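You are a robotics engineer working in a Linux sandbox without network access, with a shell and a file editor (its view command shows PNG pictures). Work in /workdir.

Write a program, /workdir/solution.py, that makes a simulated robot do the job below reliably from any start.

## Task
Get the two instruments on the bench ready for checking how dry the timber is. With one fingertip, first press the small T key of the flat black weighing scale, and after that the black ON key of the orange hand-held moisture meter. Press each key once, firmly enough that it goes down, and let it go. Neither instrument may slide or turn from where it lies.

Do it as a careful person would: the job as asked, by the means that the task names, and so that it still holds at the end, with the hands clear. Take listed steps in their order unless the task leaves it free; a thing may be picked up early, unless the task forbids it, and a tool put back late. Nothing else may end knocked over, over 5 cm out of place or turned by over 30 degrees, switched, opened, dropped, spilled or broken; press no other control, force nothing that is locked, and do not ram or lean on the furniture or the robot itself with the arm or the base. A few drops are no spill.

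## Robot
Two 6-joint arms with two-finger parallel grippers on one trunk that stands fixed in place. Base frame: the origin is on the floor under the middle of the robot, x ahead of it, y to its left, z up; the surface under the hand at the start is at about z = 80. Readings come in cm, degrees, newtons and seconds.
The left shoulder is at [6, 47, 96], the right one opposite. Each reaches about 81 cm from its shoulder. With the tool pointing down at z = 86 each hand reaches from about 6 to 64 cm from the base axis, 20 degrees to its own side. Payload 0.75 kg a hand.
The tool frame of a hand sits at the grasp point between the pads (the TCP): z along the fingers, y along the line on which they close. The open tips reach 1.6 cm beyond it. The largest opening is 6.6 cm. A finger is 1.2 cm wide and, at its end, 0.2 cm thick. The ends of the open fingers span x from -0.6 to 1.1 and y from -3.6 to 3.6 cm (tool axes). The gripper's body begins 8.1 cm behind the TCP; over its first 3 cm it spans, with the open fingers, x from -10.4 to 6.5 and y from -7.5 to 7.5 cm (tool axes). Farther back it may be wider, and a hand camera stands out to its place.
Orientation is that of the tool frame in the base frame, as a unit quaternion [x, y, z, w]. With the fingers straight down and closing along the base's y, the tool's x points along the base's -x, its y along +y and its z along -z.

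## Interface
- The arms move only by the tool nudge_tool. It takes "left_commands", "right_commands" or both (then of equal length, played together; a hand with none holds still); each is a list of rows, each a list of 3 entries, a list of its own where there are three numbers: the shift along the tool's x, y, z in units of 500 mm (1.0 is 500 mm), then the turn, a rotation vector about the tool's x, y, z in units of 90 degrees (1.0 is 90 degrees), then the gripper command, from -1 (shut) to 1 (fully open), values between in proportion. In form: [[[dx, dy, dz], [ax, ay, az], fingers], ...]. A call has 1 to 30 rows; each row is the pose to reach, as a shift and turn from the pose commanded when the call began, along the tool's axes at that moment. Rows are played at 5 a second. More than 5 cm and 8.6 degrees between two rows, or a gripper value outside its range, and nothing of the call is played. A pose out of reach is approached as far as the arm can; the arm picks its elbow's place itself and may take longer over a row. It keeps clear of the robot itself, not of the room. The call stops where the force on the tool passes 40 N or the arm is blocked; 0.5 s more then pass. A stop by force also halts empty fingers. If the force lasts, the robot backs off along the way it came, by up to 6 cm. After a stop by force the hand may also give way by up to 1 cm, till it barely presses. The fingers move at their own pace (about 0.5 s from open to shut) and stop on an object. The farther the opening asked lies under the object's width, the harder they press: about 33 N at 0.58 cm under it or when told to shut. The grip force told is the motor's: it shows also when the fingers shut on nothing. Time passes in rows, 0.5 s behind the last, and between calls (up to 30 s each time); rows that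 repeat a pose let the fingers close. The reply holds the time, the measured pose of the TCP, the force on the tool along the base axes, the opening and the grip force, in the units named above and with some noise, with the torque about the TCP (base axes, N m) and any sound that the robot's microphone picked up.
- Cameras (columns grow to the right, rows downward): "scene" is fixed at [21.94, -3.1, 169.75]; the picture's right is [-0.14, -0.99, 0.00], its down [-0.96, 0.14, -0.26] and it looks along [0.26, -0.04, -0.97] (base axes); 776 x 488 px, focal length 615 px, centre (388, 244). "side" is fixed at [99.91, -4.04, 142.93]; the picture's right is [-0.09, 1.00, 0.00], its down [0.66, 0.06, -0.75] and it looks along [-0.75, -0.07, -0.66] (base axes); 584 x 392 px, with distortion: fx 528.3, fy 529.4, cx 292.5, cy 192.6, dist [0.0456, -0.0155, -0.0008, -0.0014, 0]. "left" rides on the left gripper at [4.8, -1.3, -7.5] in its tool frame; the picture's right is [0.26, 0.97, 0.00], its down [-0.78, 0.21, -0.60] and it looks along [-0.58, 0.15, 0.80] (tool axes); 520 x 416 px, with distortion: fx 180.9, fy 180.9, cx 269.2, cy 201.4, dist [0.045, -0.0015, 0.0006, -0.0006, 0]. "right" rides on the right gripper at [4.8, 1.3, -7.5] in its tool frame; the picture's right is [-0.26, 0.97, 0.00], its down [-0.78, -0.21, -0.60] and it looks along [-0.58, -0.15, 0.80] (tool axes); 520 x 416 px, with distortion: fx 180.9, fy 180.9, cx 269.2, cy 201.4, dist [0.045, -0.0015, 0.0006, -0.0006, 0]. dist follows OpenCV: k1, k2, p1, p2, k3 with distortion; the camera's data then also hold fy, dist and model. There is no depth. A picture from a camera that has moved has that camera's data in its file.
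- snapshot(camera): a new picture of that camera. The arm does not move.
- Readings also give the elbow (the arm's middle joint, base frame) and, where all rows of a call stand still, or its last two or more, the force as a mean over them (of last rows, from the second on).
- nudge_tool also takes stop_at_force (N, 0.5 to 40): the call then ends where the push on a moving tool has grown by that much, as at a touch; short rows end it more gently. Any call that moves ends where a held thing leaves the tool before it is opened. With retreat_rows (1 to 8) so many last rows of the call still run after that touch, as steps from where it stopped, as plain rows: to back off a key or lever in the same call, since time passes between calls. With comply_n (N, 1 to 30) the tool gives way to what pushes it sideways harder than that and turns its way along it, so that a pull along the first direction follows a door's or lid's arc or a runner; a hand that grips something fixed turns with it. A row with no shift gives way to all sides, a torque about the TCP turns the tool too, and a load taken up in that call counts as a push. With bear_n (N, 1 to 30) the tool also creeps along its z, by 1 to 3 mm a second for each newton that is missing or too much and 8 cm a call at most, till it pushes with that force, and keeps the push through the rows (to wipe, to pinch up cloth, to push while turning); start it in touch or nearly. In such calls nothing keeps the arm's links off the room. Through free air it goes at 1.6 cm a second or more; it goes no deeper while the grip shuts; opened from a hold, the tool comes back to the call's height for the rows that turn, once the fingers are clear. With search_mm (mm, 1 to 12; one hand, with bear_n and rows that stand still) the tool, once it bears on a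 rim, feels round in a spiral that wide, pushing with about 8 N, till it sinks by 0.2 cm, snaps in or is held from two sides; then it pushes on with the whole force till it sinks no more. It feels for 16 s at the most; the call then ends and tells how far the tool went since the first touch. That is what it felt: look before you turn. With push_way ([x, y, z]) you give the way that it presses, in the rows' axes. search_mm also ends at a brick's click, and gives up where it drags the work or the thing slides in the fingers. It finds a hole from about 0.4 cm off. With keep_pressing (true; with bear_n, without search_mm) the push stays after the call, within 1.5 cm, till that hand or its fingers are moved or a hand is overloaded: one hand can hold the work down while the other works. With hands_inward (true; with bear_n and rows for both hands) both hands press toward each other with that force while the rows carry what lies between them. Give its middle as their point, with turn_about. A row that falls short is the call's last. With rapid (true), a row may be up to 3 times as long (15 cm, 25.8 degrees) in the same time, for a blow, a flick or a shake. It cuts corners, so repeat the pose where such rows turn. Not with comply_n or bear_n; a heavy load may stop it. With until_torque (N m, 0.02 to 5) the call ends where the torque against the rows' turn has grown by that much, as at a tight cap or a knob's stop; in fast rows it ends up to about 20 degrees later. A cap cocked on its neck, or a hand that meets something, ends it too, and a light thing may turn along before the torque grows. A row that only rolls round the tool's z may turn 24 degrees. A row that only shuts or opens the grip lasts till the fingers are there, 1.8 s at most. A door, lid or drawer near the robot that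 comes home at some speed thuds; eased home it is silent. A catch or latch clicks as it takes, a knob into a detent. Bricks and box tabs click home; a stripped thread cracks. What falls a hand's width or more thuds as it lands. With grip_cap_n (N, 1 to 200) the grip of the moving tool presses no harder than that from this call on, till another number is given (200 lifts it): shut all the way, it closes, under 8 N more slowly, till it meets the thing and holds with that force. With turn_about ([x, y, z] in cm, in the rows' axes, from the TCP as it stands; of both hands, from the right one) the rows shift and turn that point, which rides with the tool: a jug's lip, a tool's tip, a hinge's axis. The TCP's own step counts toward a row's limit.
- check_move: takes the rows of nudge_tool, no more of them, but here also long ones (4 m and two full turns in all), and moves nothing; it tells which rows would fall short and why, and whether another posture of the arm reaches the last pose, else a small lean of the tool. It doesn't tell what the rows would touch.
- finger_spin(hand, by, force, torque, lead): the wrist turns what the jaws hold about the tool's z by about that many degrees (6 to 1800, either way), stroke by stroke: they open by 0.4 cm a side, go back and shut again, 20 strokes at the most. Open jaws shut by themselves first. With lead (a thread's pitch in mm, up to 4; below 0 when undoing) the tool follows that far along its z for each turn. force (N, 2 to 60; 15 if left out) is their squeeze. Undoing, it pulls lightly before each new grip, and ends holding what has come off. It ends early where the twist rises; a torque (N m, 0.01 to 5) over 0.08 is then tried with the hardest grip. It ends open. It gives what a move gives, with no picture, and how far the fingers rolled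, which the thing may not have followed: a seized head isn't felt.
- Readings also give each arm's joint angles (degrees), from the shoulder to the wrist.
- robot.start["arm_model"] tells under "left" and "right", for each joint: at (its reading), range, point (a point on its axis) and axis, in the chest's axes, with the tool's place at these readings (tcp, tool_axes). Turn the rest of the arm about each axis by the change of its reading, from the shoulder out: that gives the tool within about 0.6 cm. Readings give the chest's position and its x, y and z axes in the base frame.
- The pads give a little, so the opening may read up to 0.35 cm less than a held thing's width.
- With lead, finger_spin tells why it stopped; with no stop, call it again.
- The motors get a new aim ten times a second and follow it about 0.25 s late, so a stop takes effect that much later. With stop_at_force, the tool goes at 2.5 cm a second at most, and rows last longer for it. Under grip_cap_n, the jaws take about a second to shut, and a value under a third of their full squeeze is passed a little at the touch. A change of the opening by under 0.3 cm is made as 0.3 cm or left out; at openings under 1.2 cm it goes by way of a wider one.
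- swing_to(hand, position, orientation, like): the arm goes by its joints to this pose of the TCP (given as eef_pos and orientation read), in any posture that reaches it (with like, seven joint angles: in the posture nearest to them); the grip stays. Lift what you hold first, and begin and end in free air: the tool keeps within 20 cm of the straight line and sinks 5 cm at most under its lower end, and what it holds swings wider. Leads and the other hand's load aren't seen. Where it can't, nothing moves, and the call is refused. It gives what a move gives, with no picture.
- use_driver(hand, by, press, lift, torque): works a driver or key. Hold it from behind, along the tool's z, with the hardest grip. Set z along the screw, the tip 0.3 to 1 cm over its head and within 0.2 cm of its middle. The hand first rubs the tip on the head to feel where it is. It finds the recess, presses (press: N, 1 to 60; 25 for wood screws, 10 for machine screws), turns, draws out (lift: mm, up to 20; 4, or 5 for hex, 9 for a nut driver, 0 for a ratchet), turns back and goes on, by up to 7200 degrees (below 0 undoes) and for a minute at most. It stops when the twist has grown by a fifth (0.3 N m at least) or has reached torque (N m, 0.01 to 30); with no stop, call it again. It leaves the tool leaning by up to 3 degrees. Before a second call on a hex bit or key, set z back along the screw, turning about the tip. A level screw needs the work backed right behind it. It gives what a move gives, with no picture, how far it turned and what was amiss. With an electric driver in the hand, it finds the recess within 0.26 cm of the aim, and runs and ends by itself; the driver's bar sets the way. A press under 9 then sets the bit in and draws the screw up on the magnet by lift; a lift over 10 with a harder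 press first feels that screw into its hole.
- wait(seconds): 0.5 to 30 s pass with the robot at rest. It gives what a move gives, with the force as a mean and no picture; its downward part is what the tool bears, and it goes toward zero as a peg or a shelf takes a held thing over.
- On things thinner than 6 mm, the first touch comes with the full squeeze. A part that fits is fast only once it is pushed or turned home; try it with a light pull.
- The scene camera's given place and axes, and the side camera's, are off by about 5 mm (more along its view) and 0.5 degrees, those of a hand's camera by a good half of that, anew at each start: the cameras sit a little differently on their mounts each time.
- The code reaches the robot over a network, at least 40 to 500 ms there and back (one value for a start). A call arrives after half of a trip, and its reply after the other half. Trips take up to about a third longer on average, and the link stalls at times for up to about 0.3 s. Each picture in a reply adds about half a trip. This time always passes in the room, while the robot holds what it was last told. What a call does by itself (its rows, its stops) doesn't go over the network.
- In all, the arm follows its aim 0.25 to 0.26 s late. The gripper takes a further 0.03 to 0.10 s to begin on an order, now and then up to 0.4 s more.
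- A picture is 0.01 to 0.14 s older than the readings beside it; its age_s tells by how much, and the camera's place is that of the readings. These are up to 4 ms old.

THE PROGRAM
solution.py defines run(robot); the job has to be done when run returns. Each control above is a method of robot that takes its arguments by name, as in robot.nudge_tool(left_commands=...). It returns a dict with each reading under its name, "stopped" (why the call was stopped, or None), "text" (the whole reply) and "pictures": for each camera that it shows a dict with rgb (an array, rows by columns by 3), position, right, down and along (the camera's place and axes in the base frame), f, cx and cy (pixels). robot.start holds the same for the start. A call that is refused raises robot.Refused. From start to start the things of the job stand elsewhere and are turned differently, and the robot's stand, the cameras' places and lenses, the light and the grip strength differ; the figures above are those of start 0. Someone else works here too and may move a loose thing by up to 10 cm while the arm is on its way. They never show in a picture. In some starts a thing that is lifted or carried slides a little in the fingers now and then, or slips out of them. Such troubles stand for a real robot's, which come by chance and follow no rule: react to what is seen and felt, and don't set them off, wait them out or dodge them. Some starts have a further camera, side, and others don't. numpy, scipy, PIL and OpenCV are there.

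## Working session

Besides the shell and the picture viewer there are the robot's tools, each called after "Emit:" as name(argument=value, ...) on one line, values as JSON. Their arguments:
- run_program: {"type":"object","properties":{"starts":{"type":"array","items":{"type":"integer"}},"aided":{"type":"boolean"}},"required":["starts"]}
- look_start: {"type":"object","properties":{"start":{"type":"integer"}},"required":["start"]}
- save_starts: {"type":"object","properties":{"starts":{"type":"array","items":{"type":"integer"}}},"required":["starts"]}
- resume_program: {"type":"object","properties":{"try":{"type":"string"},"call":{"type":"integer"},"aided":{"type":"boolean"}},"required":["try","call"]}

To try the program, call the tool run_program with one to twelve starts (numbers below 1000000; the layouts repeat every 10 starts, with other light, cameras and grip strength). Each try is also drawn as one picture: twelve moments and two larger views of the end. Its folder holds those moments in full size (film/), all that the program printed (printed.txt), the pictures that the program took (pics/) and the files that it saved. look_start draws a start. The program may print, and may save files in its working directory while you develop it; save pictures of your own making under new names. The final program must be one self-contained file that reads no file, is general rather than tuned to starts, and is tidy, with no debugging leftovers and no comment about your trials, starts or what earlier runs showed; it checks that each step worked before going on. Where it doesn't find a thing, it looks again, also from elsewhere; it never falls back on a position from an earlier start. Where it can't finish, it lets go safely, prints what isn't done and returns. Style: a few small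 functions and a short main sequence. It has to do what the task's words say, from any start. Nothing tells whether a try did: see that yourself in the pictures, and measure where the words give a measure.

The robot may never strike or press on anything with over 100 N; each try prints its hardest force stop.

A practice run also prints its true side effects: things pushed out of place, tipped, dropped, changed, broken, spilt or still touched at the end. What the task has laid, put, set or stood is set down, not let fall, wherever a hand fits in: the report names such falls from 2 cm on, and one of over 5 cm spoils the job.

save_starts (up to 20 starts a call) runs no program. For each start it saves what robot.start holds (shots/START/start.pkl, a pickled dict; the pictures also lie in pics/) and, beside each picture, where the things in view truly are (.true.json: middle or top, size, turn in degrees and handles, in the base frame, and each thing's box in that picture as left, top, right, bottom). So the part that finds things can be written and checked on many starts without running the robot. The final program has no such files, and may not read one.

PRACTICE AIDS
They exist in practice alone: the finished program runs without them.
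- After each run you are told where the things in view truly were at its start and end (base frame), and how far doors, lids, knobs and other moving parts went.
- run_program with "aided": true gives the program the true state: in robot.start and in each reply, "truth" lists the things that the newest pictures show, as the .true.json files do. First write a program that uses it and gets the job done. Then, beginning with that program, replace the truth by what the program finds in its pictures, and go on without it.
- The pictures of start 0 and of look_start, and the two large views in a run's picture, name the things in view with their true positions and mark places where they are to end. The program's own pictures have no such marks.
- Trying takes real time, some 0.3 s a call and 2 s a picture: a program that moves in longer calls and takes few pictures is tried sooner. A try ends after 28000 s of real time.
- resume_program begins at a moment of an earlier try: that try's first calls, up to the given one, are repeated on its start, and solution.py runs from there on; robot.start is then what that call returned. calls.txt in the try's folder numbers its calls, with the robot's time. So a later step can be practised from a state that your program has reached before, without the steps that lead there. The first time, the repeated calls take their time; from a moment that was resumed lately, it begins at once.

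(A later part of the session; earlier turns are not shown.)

View /workdir/m_scene_00.png

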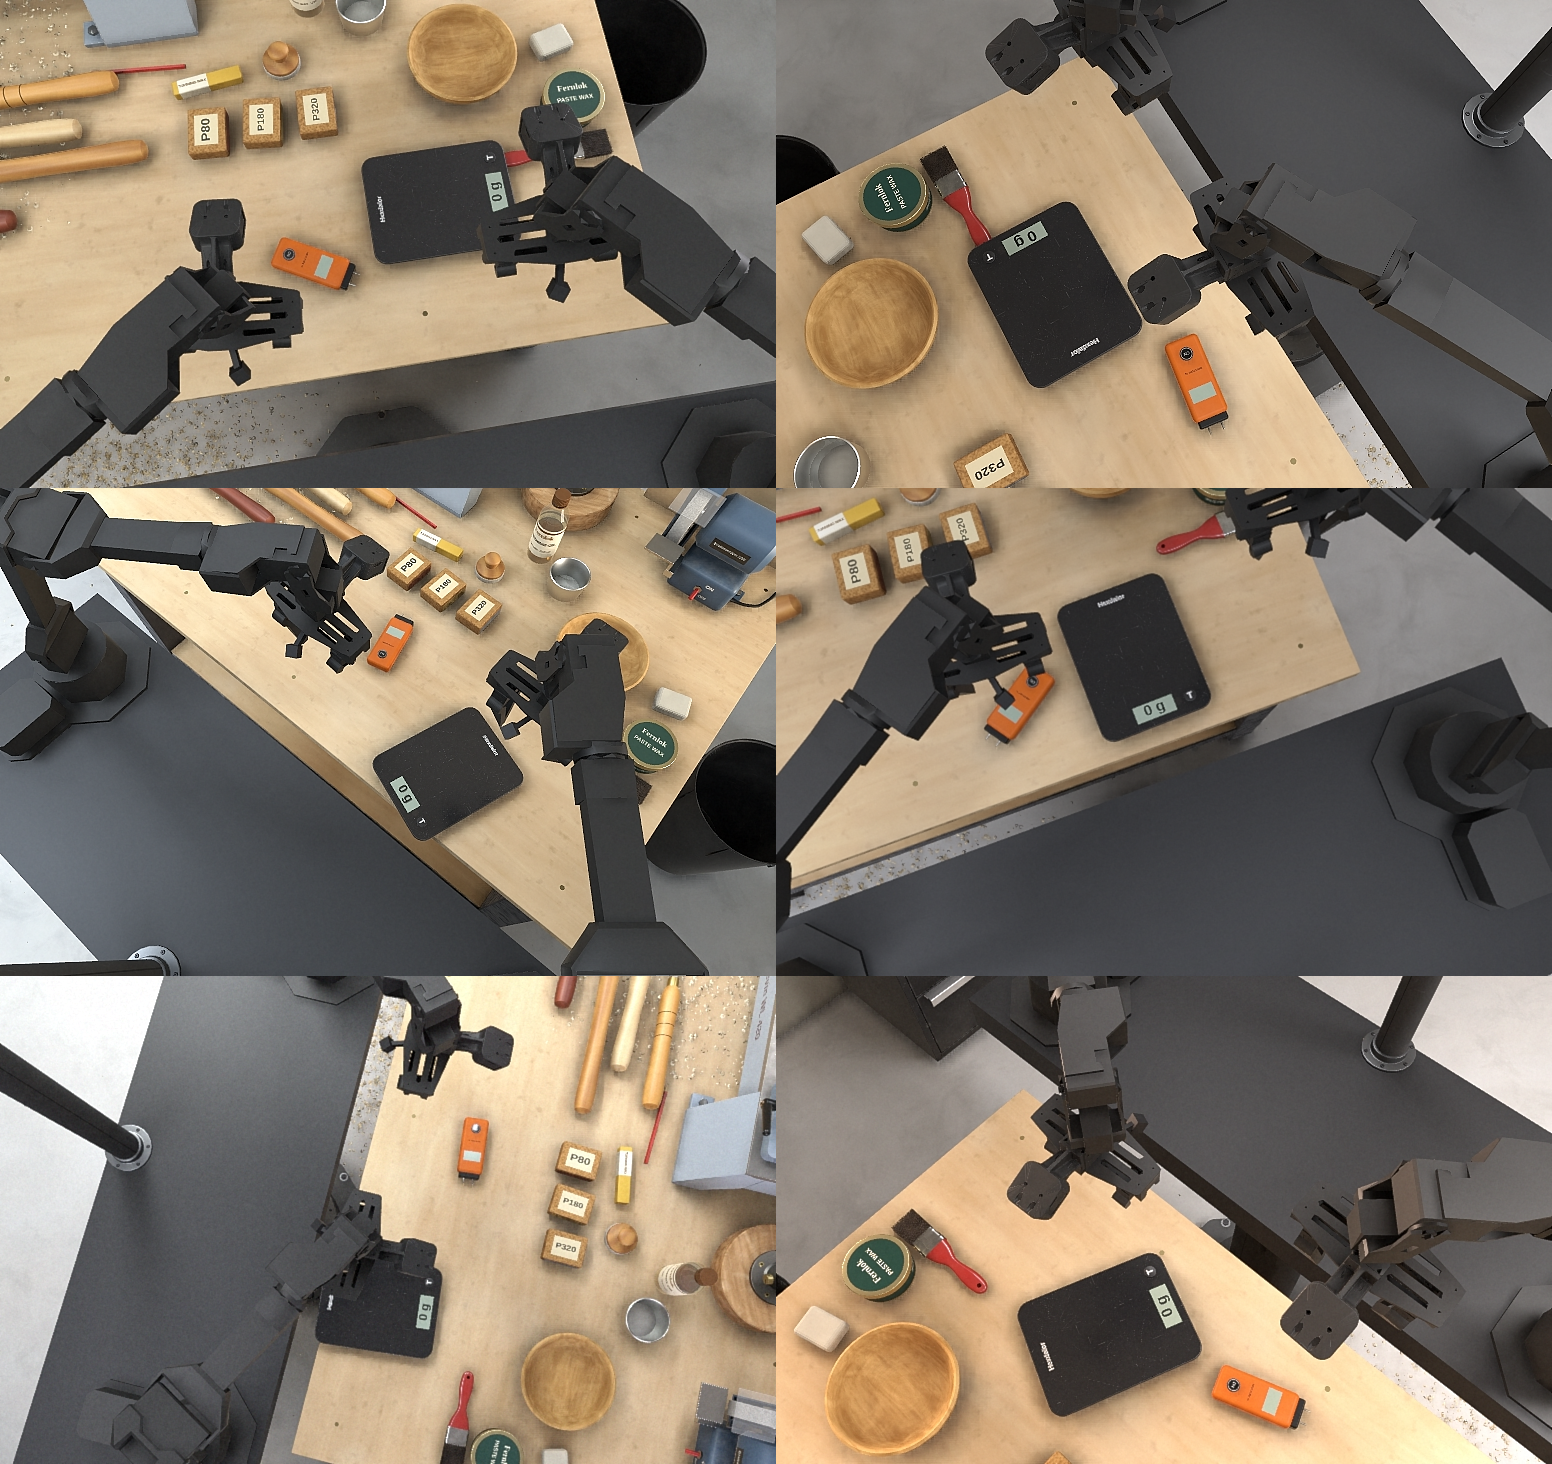

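View /workdir/m_scene_01.png

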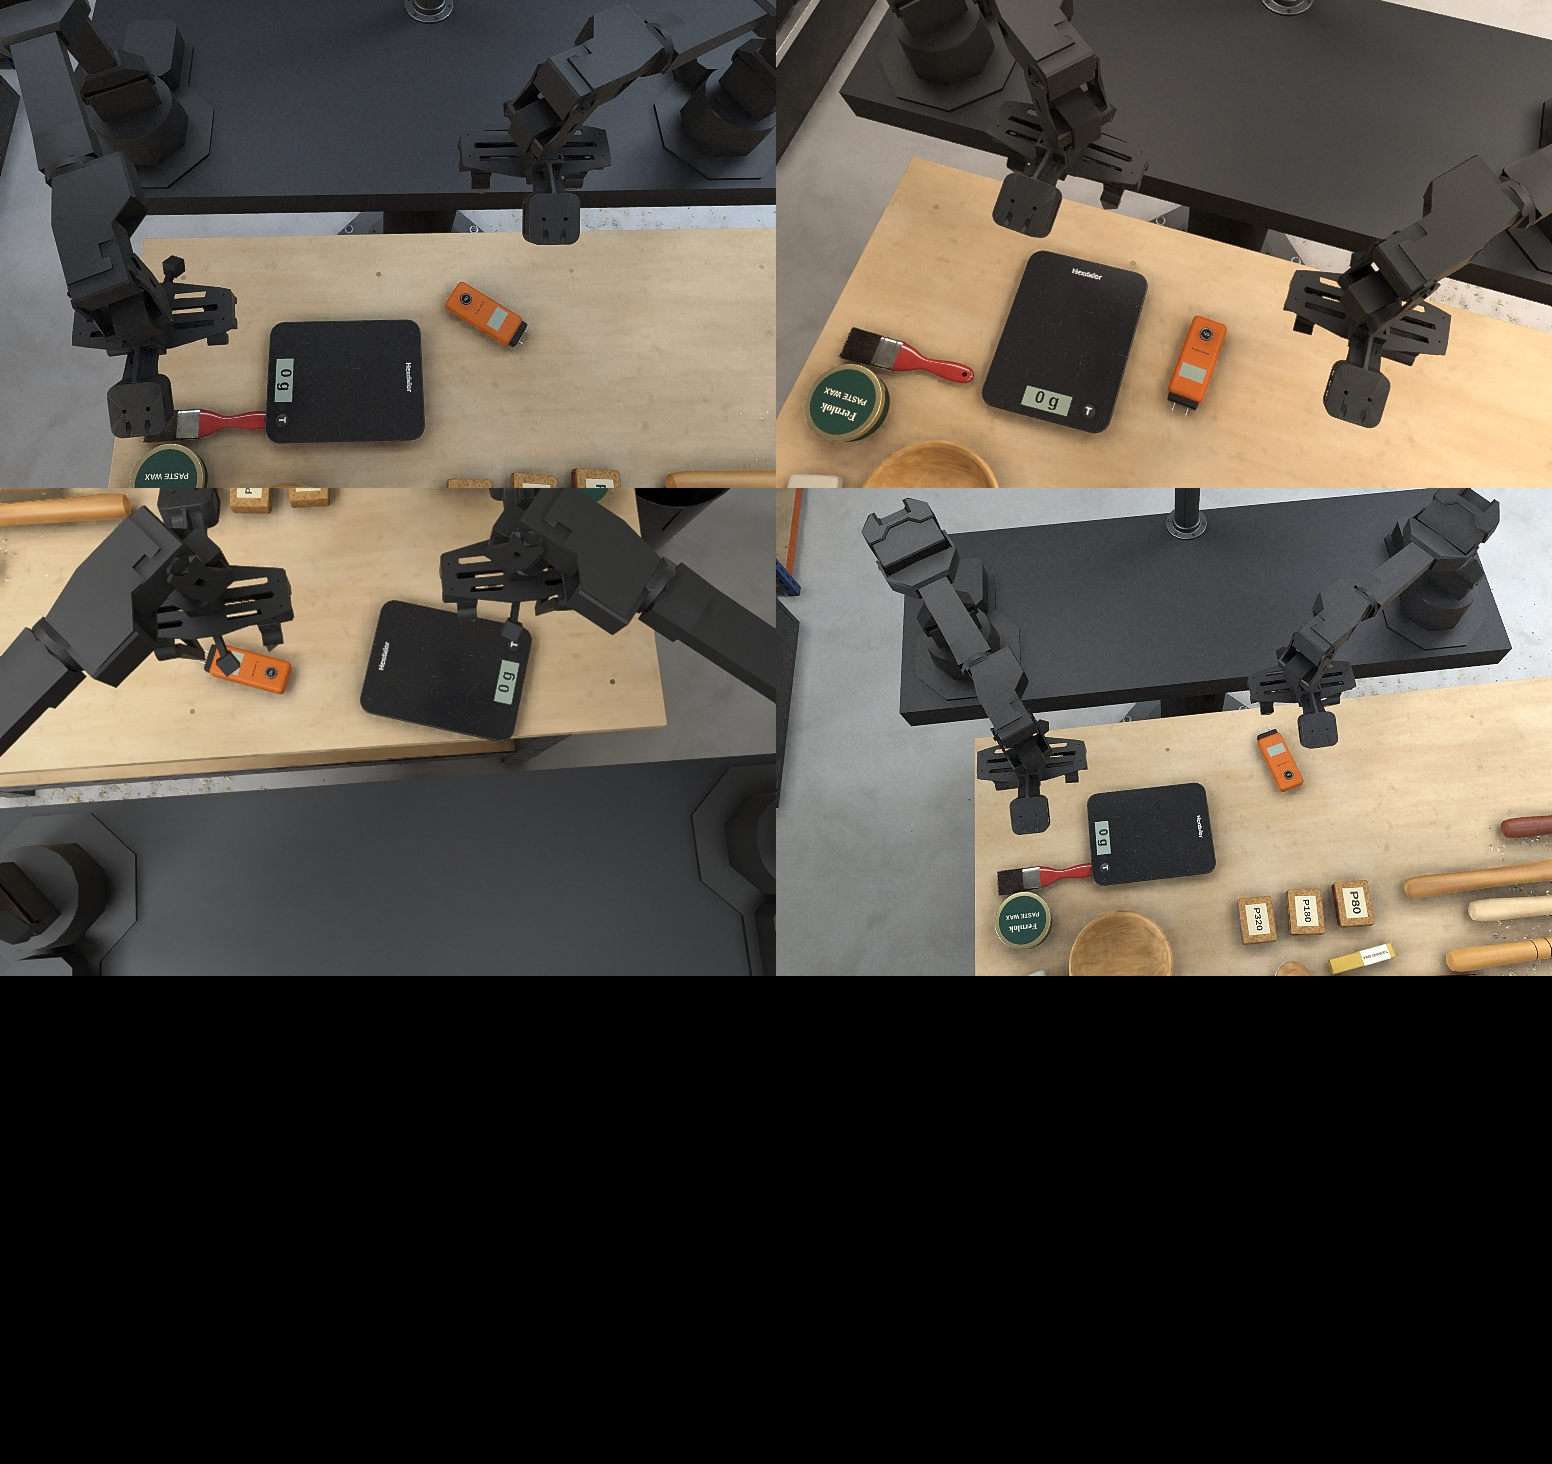

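```bash
cd /workdir; python3 -c "
from PIL import Image
im=Image.new('RGB',(520*3,416*3))
for i,(s,c) in enumerate([(0,'left'),(1,'left'),(3,'left'),(4,'right'),(5,'right'),(7,'right'),(8,'right'),(12,'left'),(15,'right')]):
    a=Image.open(f'shots/{s}/pics/000_{c}.png'); im.paste(a,((i%3)*520,(i//3)*416))
im.save('m_hand.png')
import json
im=Image.new('RGB',(400*4,400*2))
for i,s in enumerate([1,5,7,17]):
    a=Image.open(f'shots/{s}/pics/000_scene.png')
    th={t['name']:t for t in json.load(open(f'shots/{s}/pics/000_scene.true.json'))['things']}
    for j,n in enumerate(['kitchen scale tare button','meter power button']):
        if n not in th: continue
        b=th[n]['box'];cx=(b[0]+b[2])//2;cy=(b[1]+b[3])//2
        im.paste(a.crop((cx-40,cy-40,cx+40,cy+40)).resize((400,400),Image.BICUBIC),(i*400,j*400))
im.save('m_keys.png')
"
```

```text
(no output)
```

View /workdir/m_hand.png

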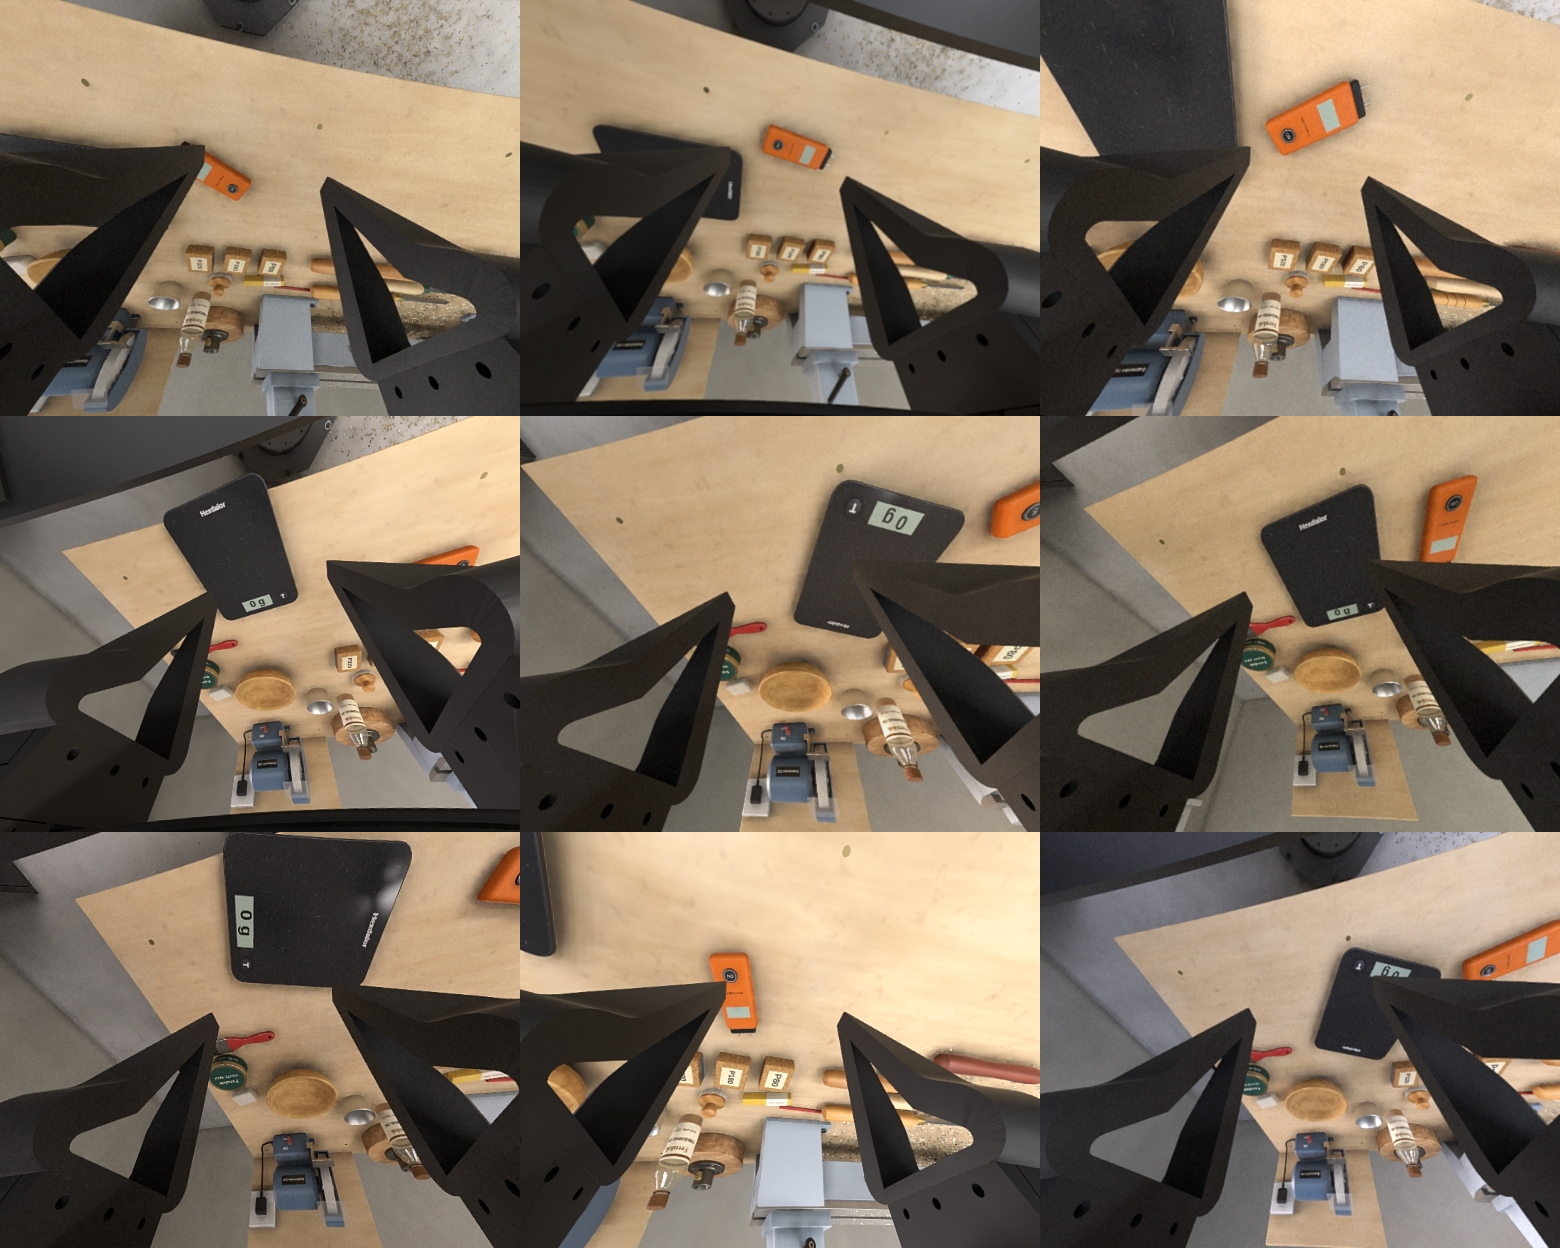

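View /workdir/m_keys.png

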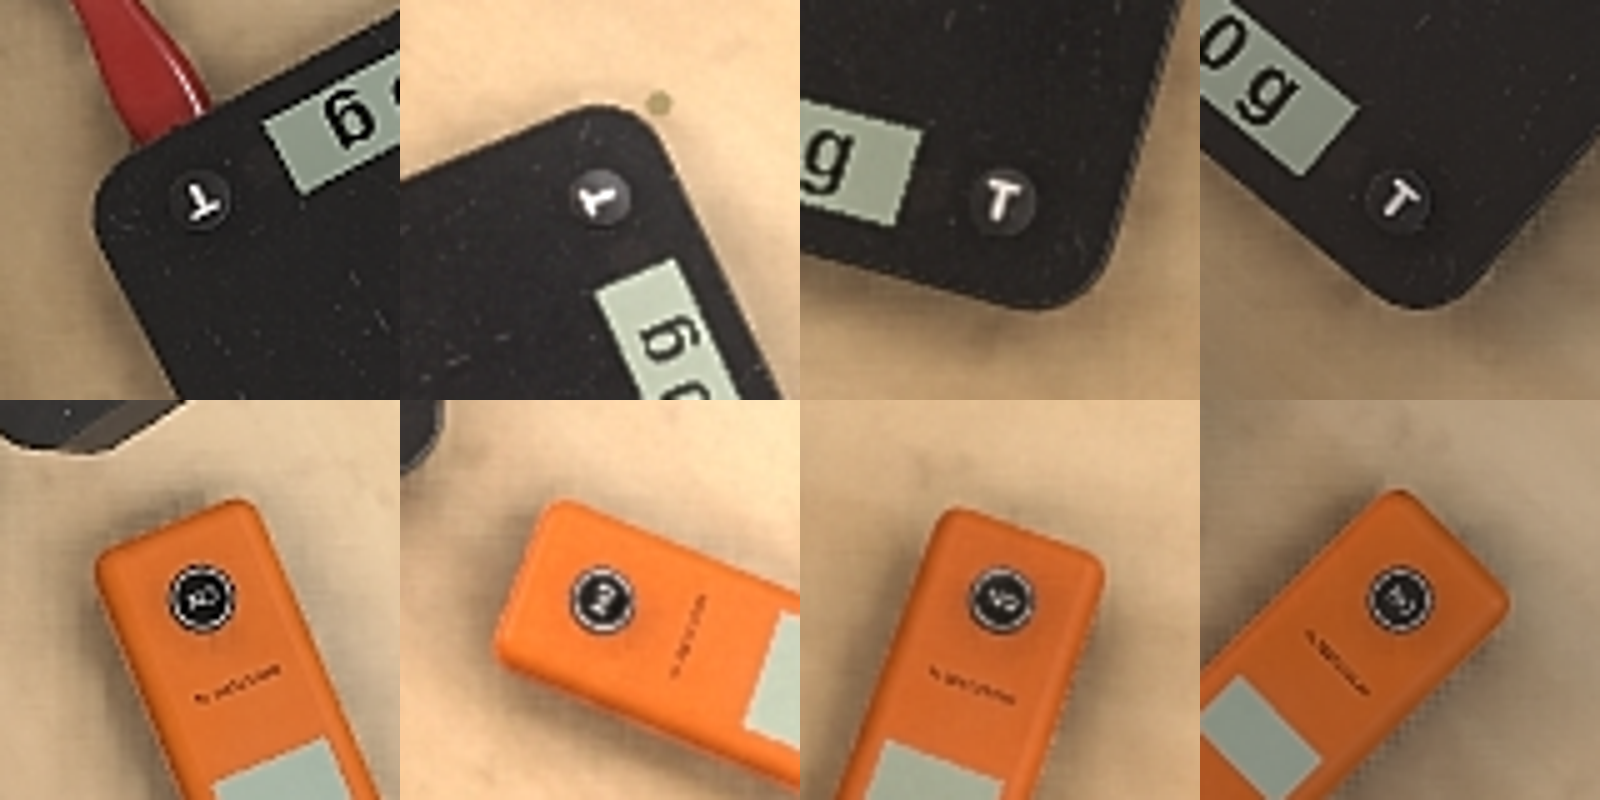

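```bash
mkdir -p /workdir/dev; cd /workdir; cat > dev/common.py <<'E'
import pickle, numpy as np
from scipy.spatial.transform import Rotation as Rot
LOG=[]
def rec(tag,r):
    LOG.append((tag,r)); return r
def dump():
    pickle.dump(LOG,open('log.pkl','wb'))
def pose(r,h):
    return np.array(r[h+'_eef_pos'],float), Rot.from_quat(r[h+'_orientation'])
def thing(r,n):
    for t in r.get('truth') or []:
        if t['name']==n: return t
def show(tag,r,h):
    p,R=pose(r,h)
    print(tag,'t',r['time_s'],p,r[h+'_orientation'],'F',r[h+'_wrist_force'],'w',r[h+'_grip_width'],'stop',r['stopped'],list(r.get('pictures',{})),[(t['name'][:5],t['now']) for t in (r.get('truth') or []) if 'now' in t])
def rows_to(r,h,p1,R1,grip,step=3.0,ang=7.0,hold=0):
    p,R=pose(r,h)
    d=R.inv().apply(p1-p); w=(R.inv()*R1).as_rotvec(degrees=True)
    n=int(max(1,np.ceil(np.linalg.norm(d)/step),np.ceil(np.linalg.norm(w)/ang)))
    rows=[[list(map(float,d*k/n/50)),list(map(float,w*k/n/90)),grip] for k in range(1,n+1)]
    return rows+[rows[-1]]*hold
def move(robot,r,h,p1,R1,grip,tag='move',step=3.0,hold=0,**kw):
    r=robot.nudge_tool(**{h+'_commands':rows_to(r,h,p1,R1,grip,step,hold=hold)},**kw)
    rec(tag,r); show(tag,r,h); return r
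DOWN=Rot.from_quat([0,1,0,0])
E
cat > dev/e1.py <<'E'
def run(robot):
    r=rec('start',robot.start)
    print([a for a in dir(robot) if not a.startswith('_')])
    for h,n in (('right','kitchen scale tare button'),('left','meter power button')):
        key=np.array(thing(robot.start,n)['handles'][0])
        print(n,key)
        r=move(robot,r,h,key+[0,0,12],DOWN,-1.0,'above')
        print(r['text']); print([k for k in r])
        r=rec('snap',robot.snapshot(camera=h)); print(r['text']); print([k for k in r])
        for z in (8,5,3.5,3.5):
            r=move(robot,r,h,key+[0,0,z],DOWN,-1.0,'z%.1f'%z,hold=1)
        for i in range(16):
            r=robot.nudge_tool(**{h+'_commands':[[[0,0,0.25/50],[0,0,0],-1.0]]*3})
            rec('step',r); show('step%d'%i,r,h)
            if 'sound' in r['text'] or 'heard' in r['text']: print(r['text'])
        p,R=pose(r,h)
        r=move(robot,r,h,p+[0,0,15],DOWN,-1.0,'up')
        print(r['text'])
    dump()
E
cat dev/common.py dev/e1.py > solution.py
```

```text
(no output)
```

Emit:
run_program(starts=[0], aided=true)

```text
start 0: the program crashed; ended at 2 s after 2 calls; force stops 0; side effects: none; picture: runs/002_start0/film.png
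truly, at the start (base frame, cm): kitchen scale tare button middle [56.5, -23.6, 81.9], slid to -0.0 (shut 0.0, open 0.2); meter power button middle [46.0, 8.2, 82.3], slid to -0.0 (shut 0.0, open 0.2); kitchen scale middle [51.0, -15.0, 80.9], turned 0.0 degrees; moisture meter middle [44.0, 4.6, 81.1], turned -119.0 degrees; paint brush middle [56.5, -34.0, 80.7], turned -88.0 degrees; medium sanding block middle [67.9, 10.0, 81.3], turned -5.0 degrees; coarse sanding block middle [67.5, 18.5, 81.3], turned -3.0 degrees; wax tin lid middle [64.0, -38.0, 83.2], turned -90.0 degrees; wax tin middle [64.0, -38.0, 81.7], turned -90.0 degrees; fine sanding block middle [68.3, 1.5, 81.3], turned -1.0 degrees; oak bowl middle [73.0, -22.0, 82.9], turned -90.0 degrees
truly, at the end (base frame, cm): kitchen scale tare button middle [56.5, -23.6, 81.9], slid to -0.0 (shut 0.0, open 0.2); meter power button middle [46.0, 8.2, 82.3], slid to -0.0 (shut 0.0, open 0.2); kitchen scale middle [51.0, -15.0, 80.9], turned 0.0 degrees; moisture meter middle [44.0, 4.6, 81.1], turned -119.0 degrees; paint brush middle [56.5, -34.0, 80.7], turned -88.0 degrees; wax tin lid middle [64.0, -38.0, 83.2], turned -90.0 degrees; oak bowl middle [73.0, -22.0, 82.9], turned -90.0 degrees; wax tin middle [64.0, -38.0, 81.7], turned -90.0 degrees; felt wax block middle [75.0, -37.5, 81.1]; fine sanding block middle [68.3, 1.5, 81.3], turned -1.0 degrees; oil cup middle [85.0, -8.0, 82.3], turned -90.0 degrees; medium sanding block middle [67.9, 10.0, 81.3], turned -5.0 degrees; felt buffer middle [78.5, 6.0, 82.4], turned -90.0 degrees; coarse sanding block middle [67.5, 18.5, 81.3], turned -3.0 degrees; oil bottle cap middle [89.0, 0.5, 95.3], turned -90.0 degrees; finishing oil bottle middle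 [89.0, 0.5, 87.9], turned -90.0 degrees
truly, parts that move: kitchen scale tare button slides from 0 (shut) to 2 (open) mm: -0 at the start, -0 to -0 on the way, -0 at the end; meter power button slides from 0 (shut) to 2 (open) mm: -0 at the start, -0 to -0 on the way, -0 at the end
['Refused', 'start']
kitchen scale tare button [ 56.5 -23.6  82.1]
above t 2.2 [ 56.25 -23.55  94.36] [0.0, 1.0, 0.001, -0.002] F [-25.2, -12.2, -5.9] w 0.0 stop None [] [('kitch', -0.0), ('meter', -0.0)]
time_s: 2.2
left_eef_pos: [33.27, 12.21, 100.35]
left_orientation: [0.001, 1.0, 0.005, -0.004]
left_wrist_force: [2.3, -3.7, 2.6]
left_torque: [0.26, 0.2, 0.06]
left_grip_width: 6.6
left_gripper_force: 0.0
left_joint angles: [51.9, 17.2, 0.0, 77.7, 0.0, 85.9, 51.8]
left_elbow: [14.98, 35.49, 122.92]
right_eef_pos: [56.25, -23.55, 94.36]
right_orientation: [0.0, 1.0, 0.001, -0.002]
right_wrist_force: [-25.2, -12.2, -5.9]
right_torque: [0.03, -0.28, -0.06]
right_grip_width: 0.0
right_gripper_force: 26.1
right_joint angles: [25.0, 45.4, 0.0, 41.6, 0.2, 93.1, 24.9]
right_elbow: [29.2, -36.21, 112.8]
right joints allow a turn about the tool's z of: [150.0, -200.0]
chest position: [-0.0, -0.01, 96.02]
chest axes: [[1.0, 0.0, 0.0], [0.0, 1.0, 0.0], [0.0, 0.0, 1.0]]
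['stopped', 'text', 'time_s', 'left_eef_pos', 'left_orientation', 'left_wrist_force', 'left_torque', 'left_grip_width', 'left_gripper_force', 'left_joint angles', 'left_elbow', 'right_eef_pos', 'right_orientation', 'right_wrist_force', 'right_torque', 'right_grip_width', 'right_gripper_force', 'right_joint angles', 'right_elbow', "right joints allow a turn about the tool's z of", 'chest position', 'chest axes', 'truth', 'pictures']
taken
['stopped', 'text', 'taken', 'truth', 'pictures']
Traceback (most recent call last):
  File "solution.py", line 36, in run
    r=move(robot,r,h,key+[0,0,z],DOWN,-1.0,'z%.1f'%z,hold=1)
  File "solution.py", line 23, in move
    r=robot.nudge_tool(**{h+'_commands':rows_to(r,h,p1,R1,grip,step,hold=hold)},**kw)
                                        ~~~~~~~^^^^^^^^^^^^^^^^^^^^^^^^^^^^^^^
  File "solution.py", line 17, in rows_to
    p,R=pose(r,h)
        ~~~~^^^^^
  File "solution.py", line 9, in pose
    return np.array(r[h+'_eef_pos'],float), Rot.from_quat(r[h+'_orientation'])
                    ~^^^^^^^^^^^^^^
KeyError: 'right_eef_pos'
```

```bash
cd /workdir; cat >> dev/common.py <<'E'
def snap(robot,c):
    s=rec('snap_'+c,robot.snapshot(camera=c)); return s
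def keys(s): return [(t['name'][:5],t['now']) for t in (s.get('truth') or []) if 'now' in t]
E
cat > dev/e1.py <<'E'
def run(robot):
    r=rec('start',robot.start)
    for h,n in (('right','kitchen scale tare button'),('left','meter power button')):
        key=np.array(thing(robot.start,n)['handles'][0])
        print(n,key)
        r=move(robot,r,h,key+[0,0,12],DOWN,-1.0,'above'); snap(robot,h)
        for z in (8,5,3.0,3.0):
            r=move(robot,r,h,key+[0,0,z],DOWN,-1.0,'z%.1f'%z,hold=1); snap(robot,h)
        for i in range(14):
            r=robot.nudge_tool(**{h+'_commands':[[[0,0,0.25/50],[0,0,0],-1.0]]*3})
            rec('step',r); show('step%d'%i,r,h)
            if i%3==1: snap(robot,h)
            ex=[k for k in r if k not in robot.start]
            if len(ex)>1: print({k:r[k] for k in ex})
        p,R=pose(r,h)
        r=move(robot,r,h,p+[0,0,15],DOWN,-1.0,'up'); snap(robot,h)
        ex=[k for k in r if k not in robot.start];print({k:r[k] for k in ex})
    snap(robot,'scene')
    dump()
E
cat dev/common.py dev/e1.py > solution.py
```

```text
(no output)
```

Emit:
run_program(starts=[0], aided=true)

```text
start 0: the program ran to its end; ended at 50 s after 63 calls; force stops 0; side effects: none; picture: runs/003_start0/film.png
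truly, at the start (base frame, cm): kitchen scale tare button middle [56.5, -23.6, 81.9], slid to -0.0 (shut 0.0, open 0.2); meter power button middle [46.0, 8.2, 82.3], slid to -0.0 (shut 0.0, open 0.2); kitchen scale middle [51.0, -15.0, 80.9], turned 0.0 degrees; moisture meter middle [44.0, 4.6, 81.1], turned -119.0 degrees; paint brush middle [56.5, -34.0, 80.7], turned -88.0 degrees; medium sanding block middle [67.9, 10.0, 81.3], turned -5.0 degrees; coarse sanding block middle [67.5, 18.5, 81.3], turned -3.0 degrees; wax tin lid middle [64.0, -38.0, 83.2], turned -90.0 degrees; wax tin middle [64.0, -38.0, 81.7], turned -90.0 degrees; fine sanding block middle [68.3, 1.5, 81.3], turned -1.0 degrees; oak bowl middle [73.0, -22.0, 82.9], turned -90.0 degrees
truly, at the end (base frame, cm): kitchen scale tare button middle [56.5, -23.6, 81.9], slid to -0.0 (shut 0.0, open 0.2); meter power button middle [46.2, 8.1, 82.3], slid to -0.0 (shut 0.0, open 0.2); kitchen scale middle [51.0, -15.0, 80.9], turned 0.0 degrees; moisture meter middle [44.2, 4.4, 81.1], turned -119.0 degrees; paint brush middle [56.5, -34.0, 80.7], turned -88.0 degrees; wax tin lid middle [64.0, -38.0, 83.2], turned -90.0 degrees; oak bowl middle [73.0, -22.0, 82.9], turned -90.0 degrees; wax tin middle [64.0, -38.0, 81.7], turned -90.0 degrees; medium sanding block middle [67.9, 10.0, 81.3], turned -5.0 degrees; felt wax block middle [75.0, -37.5, 81.1]; fine sanding block middle [68.3, 1.5, 81.3], turned -1.0 degrees; coarse sanding block middle [67.5, 18.5, 81.3], turned -3.0 degrees; oil cup middle [85.0, -8.0, 82.3], turned -90.0 degrees; wax stick middle [76.5, 18.0, 81.0], turned -82.0 degrees; felt buffer middle [78.5, 6.0, 82.4], turned -90.0 degrees; oil bottle cap middle [89.0,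 0.5, 95.3], turned -90.0 degrees
truly, parts that move: kitchen scale tare button slides from 0 (shut) to 2 (open) mm: -0 at the start, -0 to 2 on the way, -0 at the end; meter power button slides from 0 (shut) to 2 (open) mm: -0 at the start, -0 to 1.5 on the way, -0 at the end
[46.04  8.15 84.  ] [-0.001, 1.0, -0.002, 0.002] F [12.5, -11.4, 14.4] w 0.0 stop None [] [('kitch', -0.0), ('meter', 0.15)]
{'left_mean force': [13.08, -11.79, 13.59], 'right_mean force': [-2.34, -1.88, -4.57], "left joints allow a turn about the tool's z of": [220.0, -130.0]}
step7 t 41.2 [46.05  8.14 84.  ] [-0.001, 1.0, -0.002, 0.003] F [11.8, -10.1, 15.2] w 0.0 stop None [] [('kitch', -0.0), ('meter', 0.15)]
{'left_mean force': [11.67, -10.74, 15.35], 'right_mean force': [-2.47, -1.61, -4.21], "left joints allow a turn about the tool's z of": [220.0, -130.0]}
step8 t 42.4 [46.11  8.08 84.  ] [-0.001, 1.0, -0.003, 0.004] F [9.9, -9.0, 16.3] w 0.0 stop None [] [('kitch', -0.0), ('meter', 0.15)]
{'left_mean force': [9.86, -8.92, 15.57], 'right_mean force': [-2.17, -1.36, -4.04], "left joints allow a turn about the tool's z of": [220.0, -130.0]}
step9 t 43.6 [46.15  8.05 83.99] [-0.001, 1.0, -0.005, 0.006] F [7.9, -6.8, 17.4] w 0.0 stop None [] [('kitch', -0.0), ('meter', 0.15)]
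{'left_mean force': [9.0, -8.3, 17.78], 'right_mean force': [-2.13, -1.99, -4.48], "left joints allow a turn about the tool's z of": [220.0, -130.0]}
step10 t 44.7 [46.18  7.98 84.  ] [-0.001, 1.0, -0.006, 0.007] F [7.7, -8.8, 18.9] w 0.0 stop None [] [('kitch', -0.0), ('meter', 0.15)]
{'left_mean force': [7.55, -7.42, 18.78], 'right_mean force': [-2.28, -1.86, -4.47], "left joints allow a turn about the tool's z of": [220.0, -130.0]}
step11 t 46.0 [46.25  7.93 84.  ] [-0.001, 1.0, -0.009, 0.009] F [9.1, -8.1, 20.9] w 0.0 stop None [] [('kitch', -0.0), ('meter', 0.15)]
{'left_mean force': [9.13, -8.09, 21.15], 'right_mean force': [-2.22, -1.71, -4.51], "left joints allow a turn about the tool's z of": [220.0, -130.0]}
step12 t 47.1 [46.29  7.89 84.  ] [-0.001, 1.0, -0.01, 0.01] F [5.6, -3.8, 21.8] w 0.0 stop None [] [('kitch', -0.0), ('meter', 0.15)]
{'left_mean force': [4.98, -4.7, 21.36], 'right_mean force': [-2.19, -1.38, -4.54], "left joints allow a turn about the tool's z of": [220.0, -130.0]}
step13 t 48.3 [46.35  7.84 84.  ] [-0.001, 1.0, -0.01, 0.011] F [-2.8, 2.1, 20.8] w 0.0 stop None [] [('kitch', -0.0), ('meter', 0.15)]
{'left_mean force': [-2.14, 2.07, 21.59], 'right_mean force': [-2.54, -1.76, -4.27], "left joints allow a turn about the tool's z of": [220.0, -130.0]}
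up t 49.9 [46.27  7.94 96.45] [-0.002, 1.0, 0.012, -0.012] F [-16.0, 16.5, -4.2] w 0.0 stop None [] [('kitch', -0.0), ('meter', -0.0)]
{"left joints allow a turn about the tool's z of": [220.0, -130.0]}
```

```bash
cd /workdir; ls runs/003_start0 runs/003_start0/film; ls runs/003_start0/pics | head -8; grep -v '^{' runs/003_start0/printed.txt | sed 's/stop None \[\]//' ; head -5 runs/003_start0/calls.txt
```

```text
runs/003_start0:
calls.txt
film
film.png
log.pkl
pics
printed.txt
solution.py

runs/003_start0/film:
00_0s.png
01_6s.png
02_11s.png
03_17s.png
04_23s.png
05_29s.png
06_29s.png
07_35s.png
08_41s.png
09_47s.png
10_50s.png
11_50s.png
000_left.json
000_left.png
000_right.json
000_right.png
000_scene.json
000_scene.png
000_side.json
000_side.png
kitchen scale tare button [ 56.5 -23.6  82.1]
above t 2.2 [ 56.21 -23.54  94.39] [0.0, 1.0, 0.001, -0.002] F [-25.3, -12.2, -5.9] w 0.0  [('kitch', -0.0), ('meter', -0.0)]
z8.0 t 3.4 [ 56.83 -23.48  90.57] [-0.001, 1.0, 0.003, 0.002] F [4.1, 2.8, 5.6] w 0.0  [('kitch', -0.0), ('meter', -0.0)]
z5.0 t 4.6 [ 56.57 -23.67  87.09] [-0.001, 1.0, 0.001, 0.002] F [3.1, 2.0, 5.3] w 0.0  [('kitch', -0.0), ('meter', -0.0)]
z3.0 t 5.7 [ 56.55 -23.73  85.13] [0.004, 1.0, -0.001, 0.001] F [4.3, 0.3, 4.9] w 0.0  [('kitch', -0.0), ('meter', -0.0)]
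z3.0 t 6.7 [ 56.54 -23.69  85.04] [0.002, 1.0, 0.0, 0.002] F [4.9, 1.6, 6.2] w 0.0  [('kitch', -0.0), ('meter', -0.0)]
step0 t 7.9 [ 56.5  -23.69  84.63] [0.002, 1.0, 0.0, 0.0] F [-2.8, -1.0, 3.9] w 0.0  [('kitch', -0.0), ('meter', -0.0)]
step1 t 9.1 [ 56.58 -23.66  84.48] [0.002, 1.0, 0.001, 0.002] F [3.5, 0.9, 5.6] w 0.0  [('kitch', -0.0), ('meter', -0.0)]
step2 t 10.3 [ 56.51 -23.61  84.2 ] [0.001, 1.0, 0.0, 0.002] F [2.0, 0.3, 4.9] w 0.0  [('kitch', -0.0), ('meter', -0.0)]
step3 t 11.5 [ 56.51 -23.62  83.8 ] [0.001, 1.0, 0.0, 0.001] F [4.8, 2.7, 4.8] w 0.0  [('kitch', -0.0), ('meter', -0.0)]
step4 t 12.7 [ 56.53 -23.6   83.63] [0.001, 1.0, 0.0, 0.001] F [1.3, 0.1, 5.2] w 0.0  [('kitch', -0.0), ('meter', -0.0)]
step5 t 13.9 [ 56.54 -23.61  83.57] [0.001, 1.0, 0.0, 0.001] F [-2.4, -1.6, 6.4] w 0.0  [('kitch', 0.06), ('meter', -0.0)]
step6 t 15.1 [ 56.59 -23.57  83.46] [0.001, 1.0, 0.001, 0.003] F [3.2, 1.2, 8.8] w 0.0  [('kitch', 0.16), ('meter', -0.0)]
step7 t 16.2 [ 56.59 -23.57  83.41] [0.001, 1.0, 0.001, 0.004] F [8.4, 2.8, 11.1] w 0.0  [('kitch', 0.2), ('meter', -0.0)]
step8 t 17.4 [ 56.59 -23.6   83.41] [0.001, 1.0, 0.001, 0.004] F [9.2, 3.2, 14.0] w 0.0  [('kitch', 0.2), ('meter', -0.0)]
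step9 t 18.6 [ 56.6  -23.6   83.41] [0.0, 1.0, 0.001, 0.004] F [9.0, 1.8, 18.2] w 0.0  [('kitch', 0.2), ('meter', -0.0)]
step10 t 19.7 [ 56.61 -23.6   83.4 ] [0.0, 1.0, 0.002, 0.005] F [6.3, 1.7, 19.9] w 0.0  [('kitch', 0.2), ('meter', -0.0)]
step11 t 21.0 [ 56.61 -23.6   83.4 ] [0.0, 1.0, 0.002, 0.005] F [4.7, 0.7, 21.7] w 0.0  [('kitch', 0.2), ('meter', -0.0)]
step12 t 22.1 [ 56.62 -23.6   83.4 ] [-0.001, 1.0, 0.002, 0.006] F [1.9, -1.0, 24.4] w 0.0  [('kitch', 0.2), ('meter', -0.0)]
step13 t 23.3 [ 56.63 -23.6   83.4 ] [-0.001, 1.0, 0.003, 0.007] F [0.6, -1.2, 27.4] w 0.0  [('kitch', 0.2), ('meter', -0.0)]
up t 25.1 [ 56.69 -23.47  94.53] [-0.001, 1.0, -0.008, -0.018] F [-8.1, -4.7, -6.5] w 0.0  [('kitch', -0.0), ('meter', -0.0)]
meter power button [46.   8.2 82.4]
above t 26.8 [45.82  8.05 94.78] [0.0, 1.0, 0.0, 0.0] F [-9.0, 8.6, -0.5] w 0.0  [('kitch', -0.0), ('meter', -0.0)]
z8.0 t 28.1 [46.12  8.14 90.45] [0.0, 1.0, -0.003, 0.002] F [5.9, -6.6, 4.9] w 0.0  [('kitch', -0.0), ('meter', -0.0)]
z5.0 t 29.3 [46.11  8.25 87.67] [0.0, 1.0, -0.003, 0.002] F [3.8, -3.4, 4.7] w 0.0  [('kitch', -0.0), ('meter', -0.0)]
z3.0 t 30.6 [46.12  8.26 85.49] [0.001, 1.0, 0.002, -0.001] F [1.2, -1.7, 5.9] w 0.0  [('kitch', -0.0), ('meter', -0.0)]
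z3.0 t 31.6 [46.05  8.21 85.31] [0.001, 1.0, 0.002, -0.002] F [3.8, -3.7, 5.6] w 0.0  [('kitch', -0.0), ('meter', -0.0)]
step0 t 32.9 [46.04  8.18 85.12] [0.001, 1.0, 0.002, -0.001] F [3.9, -3.3, 5.7] w 0.0  [('kitch', -0.0), ('meter', -0.0)]
step1 t 34.0 [45.99  8.19 84.81] [0.001, 1.0, 0.002, -0.001] F [4.9, -2.5, 5.3] w 0.0  [('kitch', -0.0), ('meter', -0.0)]
step2 t 35.2 [46.    8.18 84.62] [0.001, 1.0, 0.002, -0.002] F [2.3, -1.3, 5.1] w 0.0  [('kitch', -0.0), ('meter', -0.0)]
step3 t 36.4 [45.99  8.2  84.33] [0.001, 1.0, 0.002, -0.001] F [2.2, -3.7, 5.7] w 0.0  [('kitch', -0.0), ('meter', -0.0)]
step4 t 37.6 [46.    8.2  84.16] [0.001, 1.0, 0.002, -0.002] F [-0.1, -0.7, 6.3] w 0.0  [('kitch', -0.0), ('meter', -0.0)]
step5 t 38.9 [46.04  8.15 84.  ] [0.0, 1.0, -0.001, 0.002] F [14.3, -12.5, 12.8] w 0.0  [('kitch', -0.0), ('meter', 0.15)]
step6 t 40.0 [46.04  8.15 84.  ] [-0.001, 1.0, -0.002, 0.002] F [12.5, -11.4, 14.4] w 0.0  [('kitch', -0.0), ('meter', 0.15)]
step7 t 41.2 [46.05  8.14 84.  ] [-0.001, 1.0, -0.002, 0.003] F [11.8, -10.1, 15.2] w 0.0  [('kitch', -0.0), ('meter', 0.15)]
step8 t 42.4 [46.11  8.08 84.  ] [-0.001, 1.0, -0.003, 0.004] F [9.9, -9.0, 16.3] w 0.0  [('kitch', -0.0), ('meter', 0.15)]
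step9 t 43.6 [46.15  8.05 83.99] [-0.001, 1.0, -0.005, 0.006] F [7.9, -6.8, 17.4] w 0.0  [('kitch', -0.0), ('meter', 0.15)]
step10 t 44.7 [46.18  7.98 84.  ] [-0.001, 1.0, -0.006, 0.007] F [7.7, -8.8, 18.9] w 0.0  [('kitch', -0.0), ('meter', 0.15)]
step11 t 46.0 [46.25  7.93 84.  ] [-0.001, 1.0, -0.009, 0.009] F [9.1, -8.1, 20.9] w 0.0  [('kitch', -0.0), ('meter', 0.15)]
step12 t 47.1 [46.29  7.89 84.  ] [-0.001, 1.0, -0.01, 0.01] F [5.6, -3.8, 21.8] w 0.0  [('kitch', -0.0), ('meter', 0.15)]
step13 t 48.3 [46.35  7.84 84.  ] [-0.001, 1.0, -0.01, 0.011] F [-2.8, 2.1, 20.8] w 0.0  [('kitch', -0.0), ('meter', 0.15)]
up t 49.9 [46.27  7.94 96.45] [-0.002, 1.0, 0.012, -0.012] F [-16.0, 16.5, -4.2] w 0.0  [('kitch', -0.0), ('meter', -0.0)]
1 2.2 s nudge_tool
2 2.2 s snapshot
3 3.4 s nudge_tool
4 3.5 s snapshot
5 4.6 s nudge_tool
```

View /workdir/runs/003_start0/film.png

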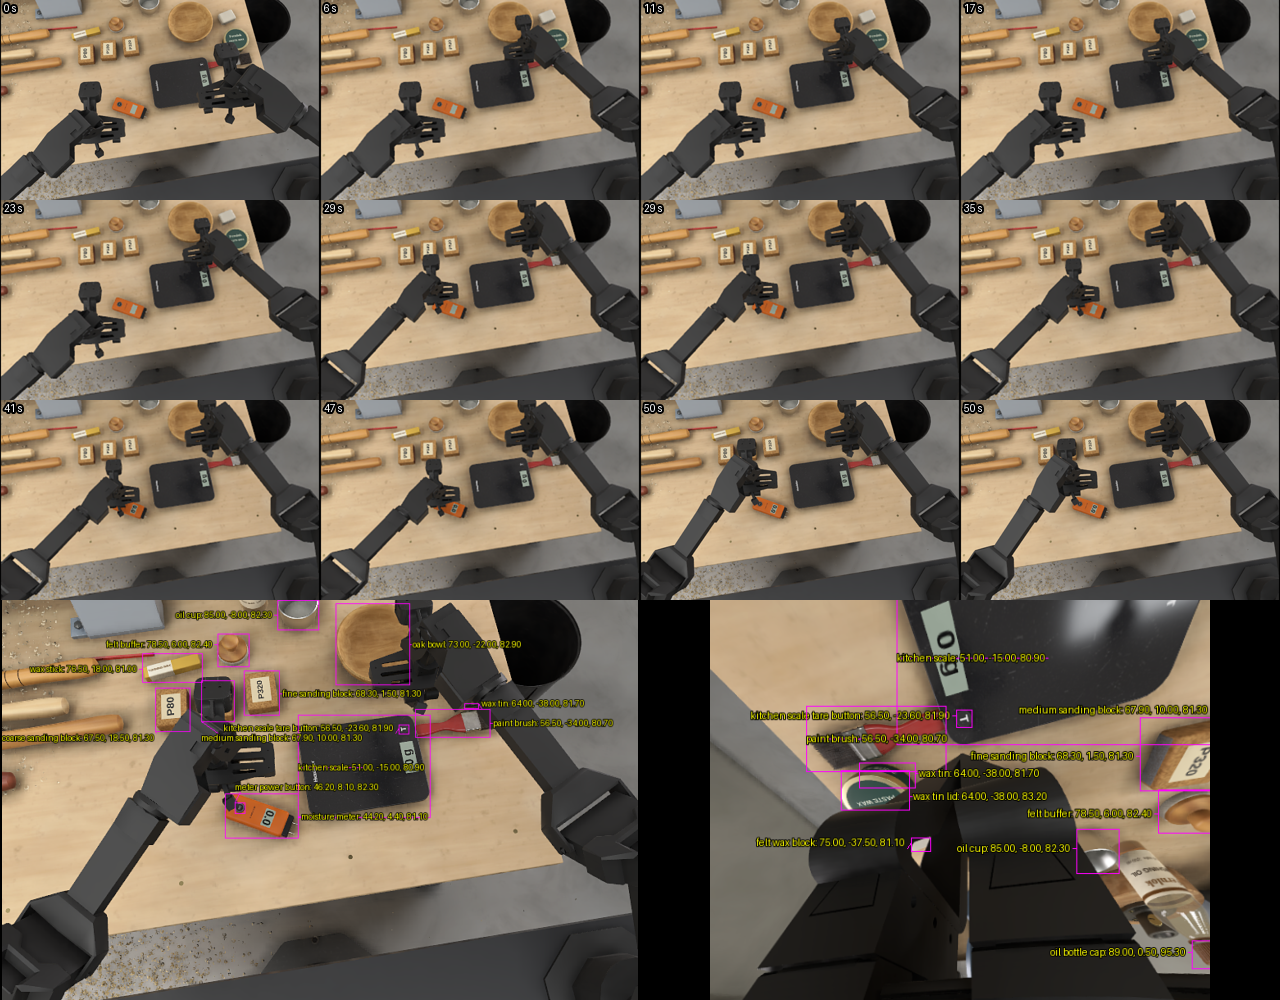

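```bash
cd /workdir; cat > dev/mont.py <<'E'
import sys,pickle,numpy as np
from PIL import Image, ImageDraw
def pics(run):
    L=pickle.load(open(run+'/log.pkl','rb'))
    return [(i,t,c,p) for i,(t,r) in enumerate(L) if t.startswith('snap') for c,p in r['pictures'].items()]
def mont(items,out,cols=3,crop=None,scale=1):
    ims=[]
    for lab,a in items:
        im=Image.fromarray(np.ascontiguousarray(a))
        if crop: im=im.crop(crop)
        if scale!=1: im=im.resize((int(im.width*scale),int(im.height*scale)),Image.BICUBIC)
        ImageDraw.Draw(im).text((3,3),str(lab),fill=(255,255,0)); ims.append(im)
    w=max(i.width for i in ims);h=max(i.height for i in ims)
    M=Image.new('RGB',(w*cols,h*((len(ims)+cols-1)//cols)))
    for k,im in enumerate(ims): M.paste(im,((k%cols)*w,(k//cols)*h))
    M.save(out)
E
python3 -c "
import sys; sys.path.insert(0,'dev')
from mont import *
P=pics('runs/003_start0'); print([(i,c) for i,t,c,p in P])
mont([(P[k][0],P[k][3]['rgb']) for k in (0,2,8,11,13,19)],'m.png')
"
```

```text
[(2, 'right'), (4, 'right'), (6, 'right'), (8, 'right'), (10, 'right'), (13, 'right'), (17, 'right'), (21, 'right'), (25, 'right'), (29, 'right'), (31, 'right'), (33, 'left'), (35, 'left'), (37, 'left'), (39, 'left'), (41, 'left'), (44, 'left'), (48, 'left'), (52, 'left'), (56, 'left'), (60, 'left'), (62, 'left'), (63, 'scene')]
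```

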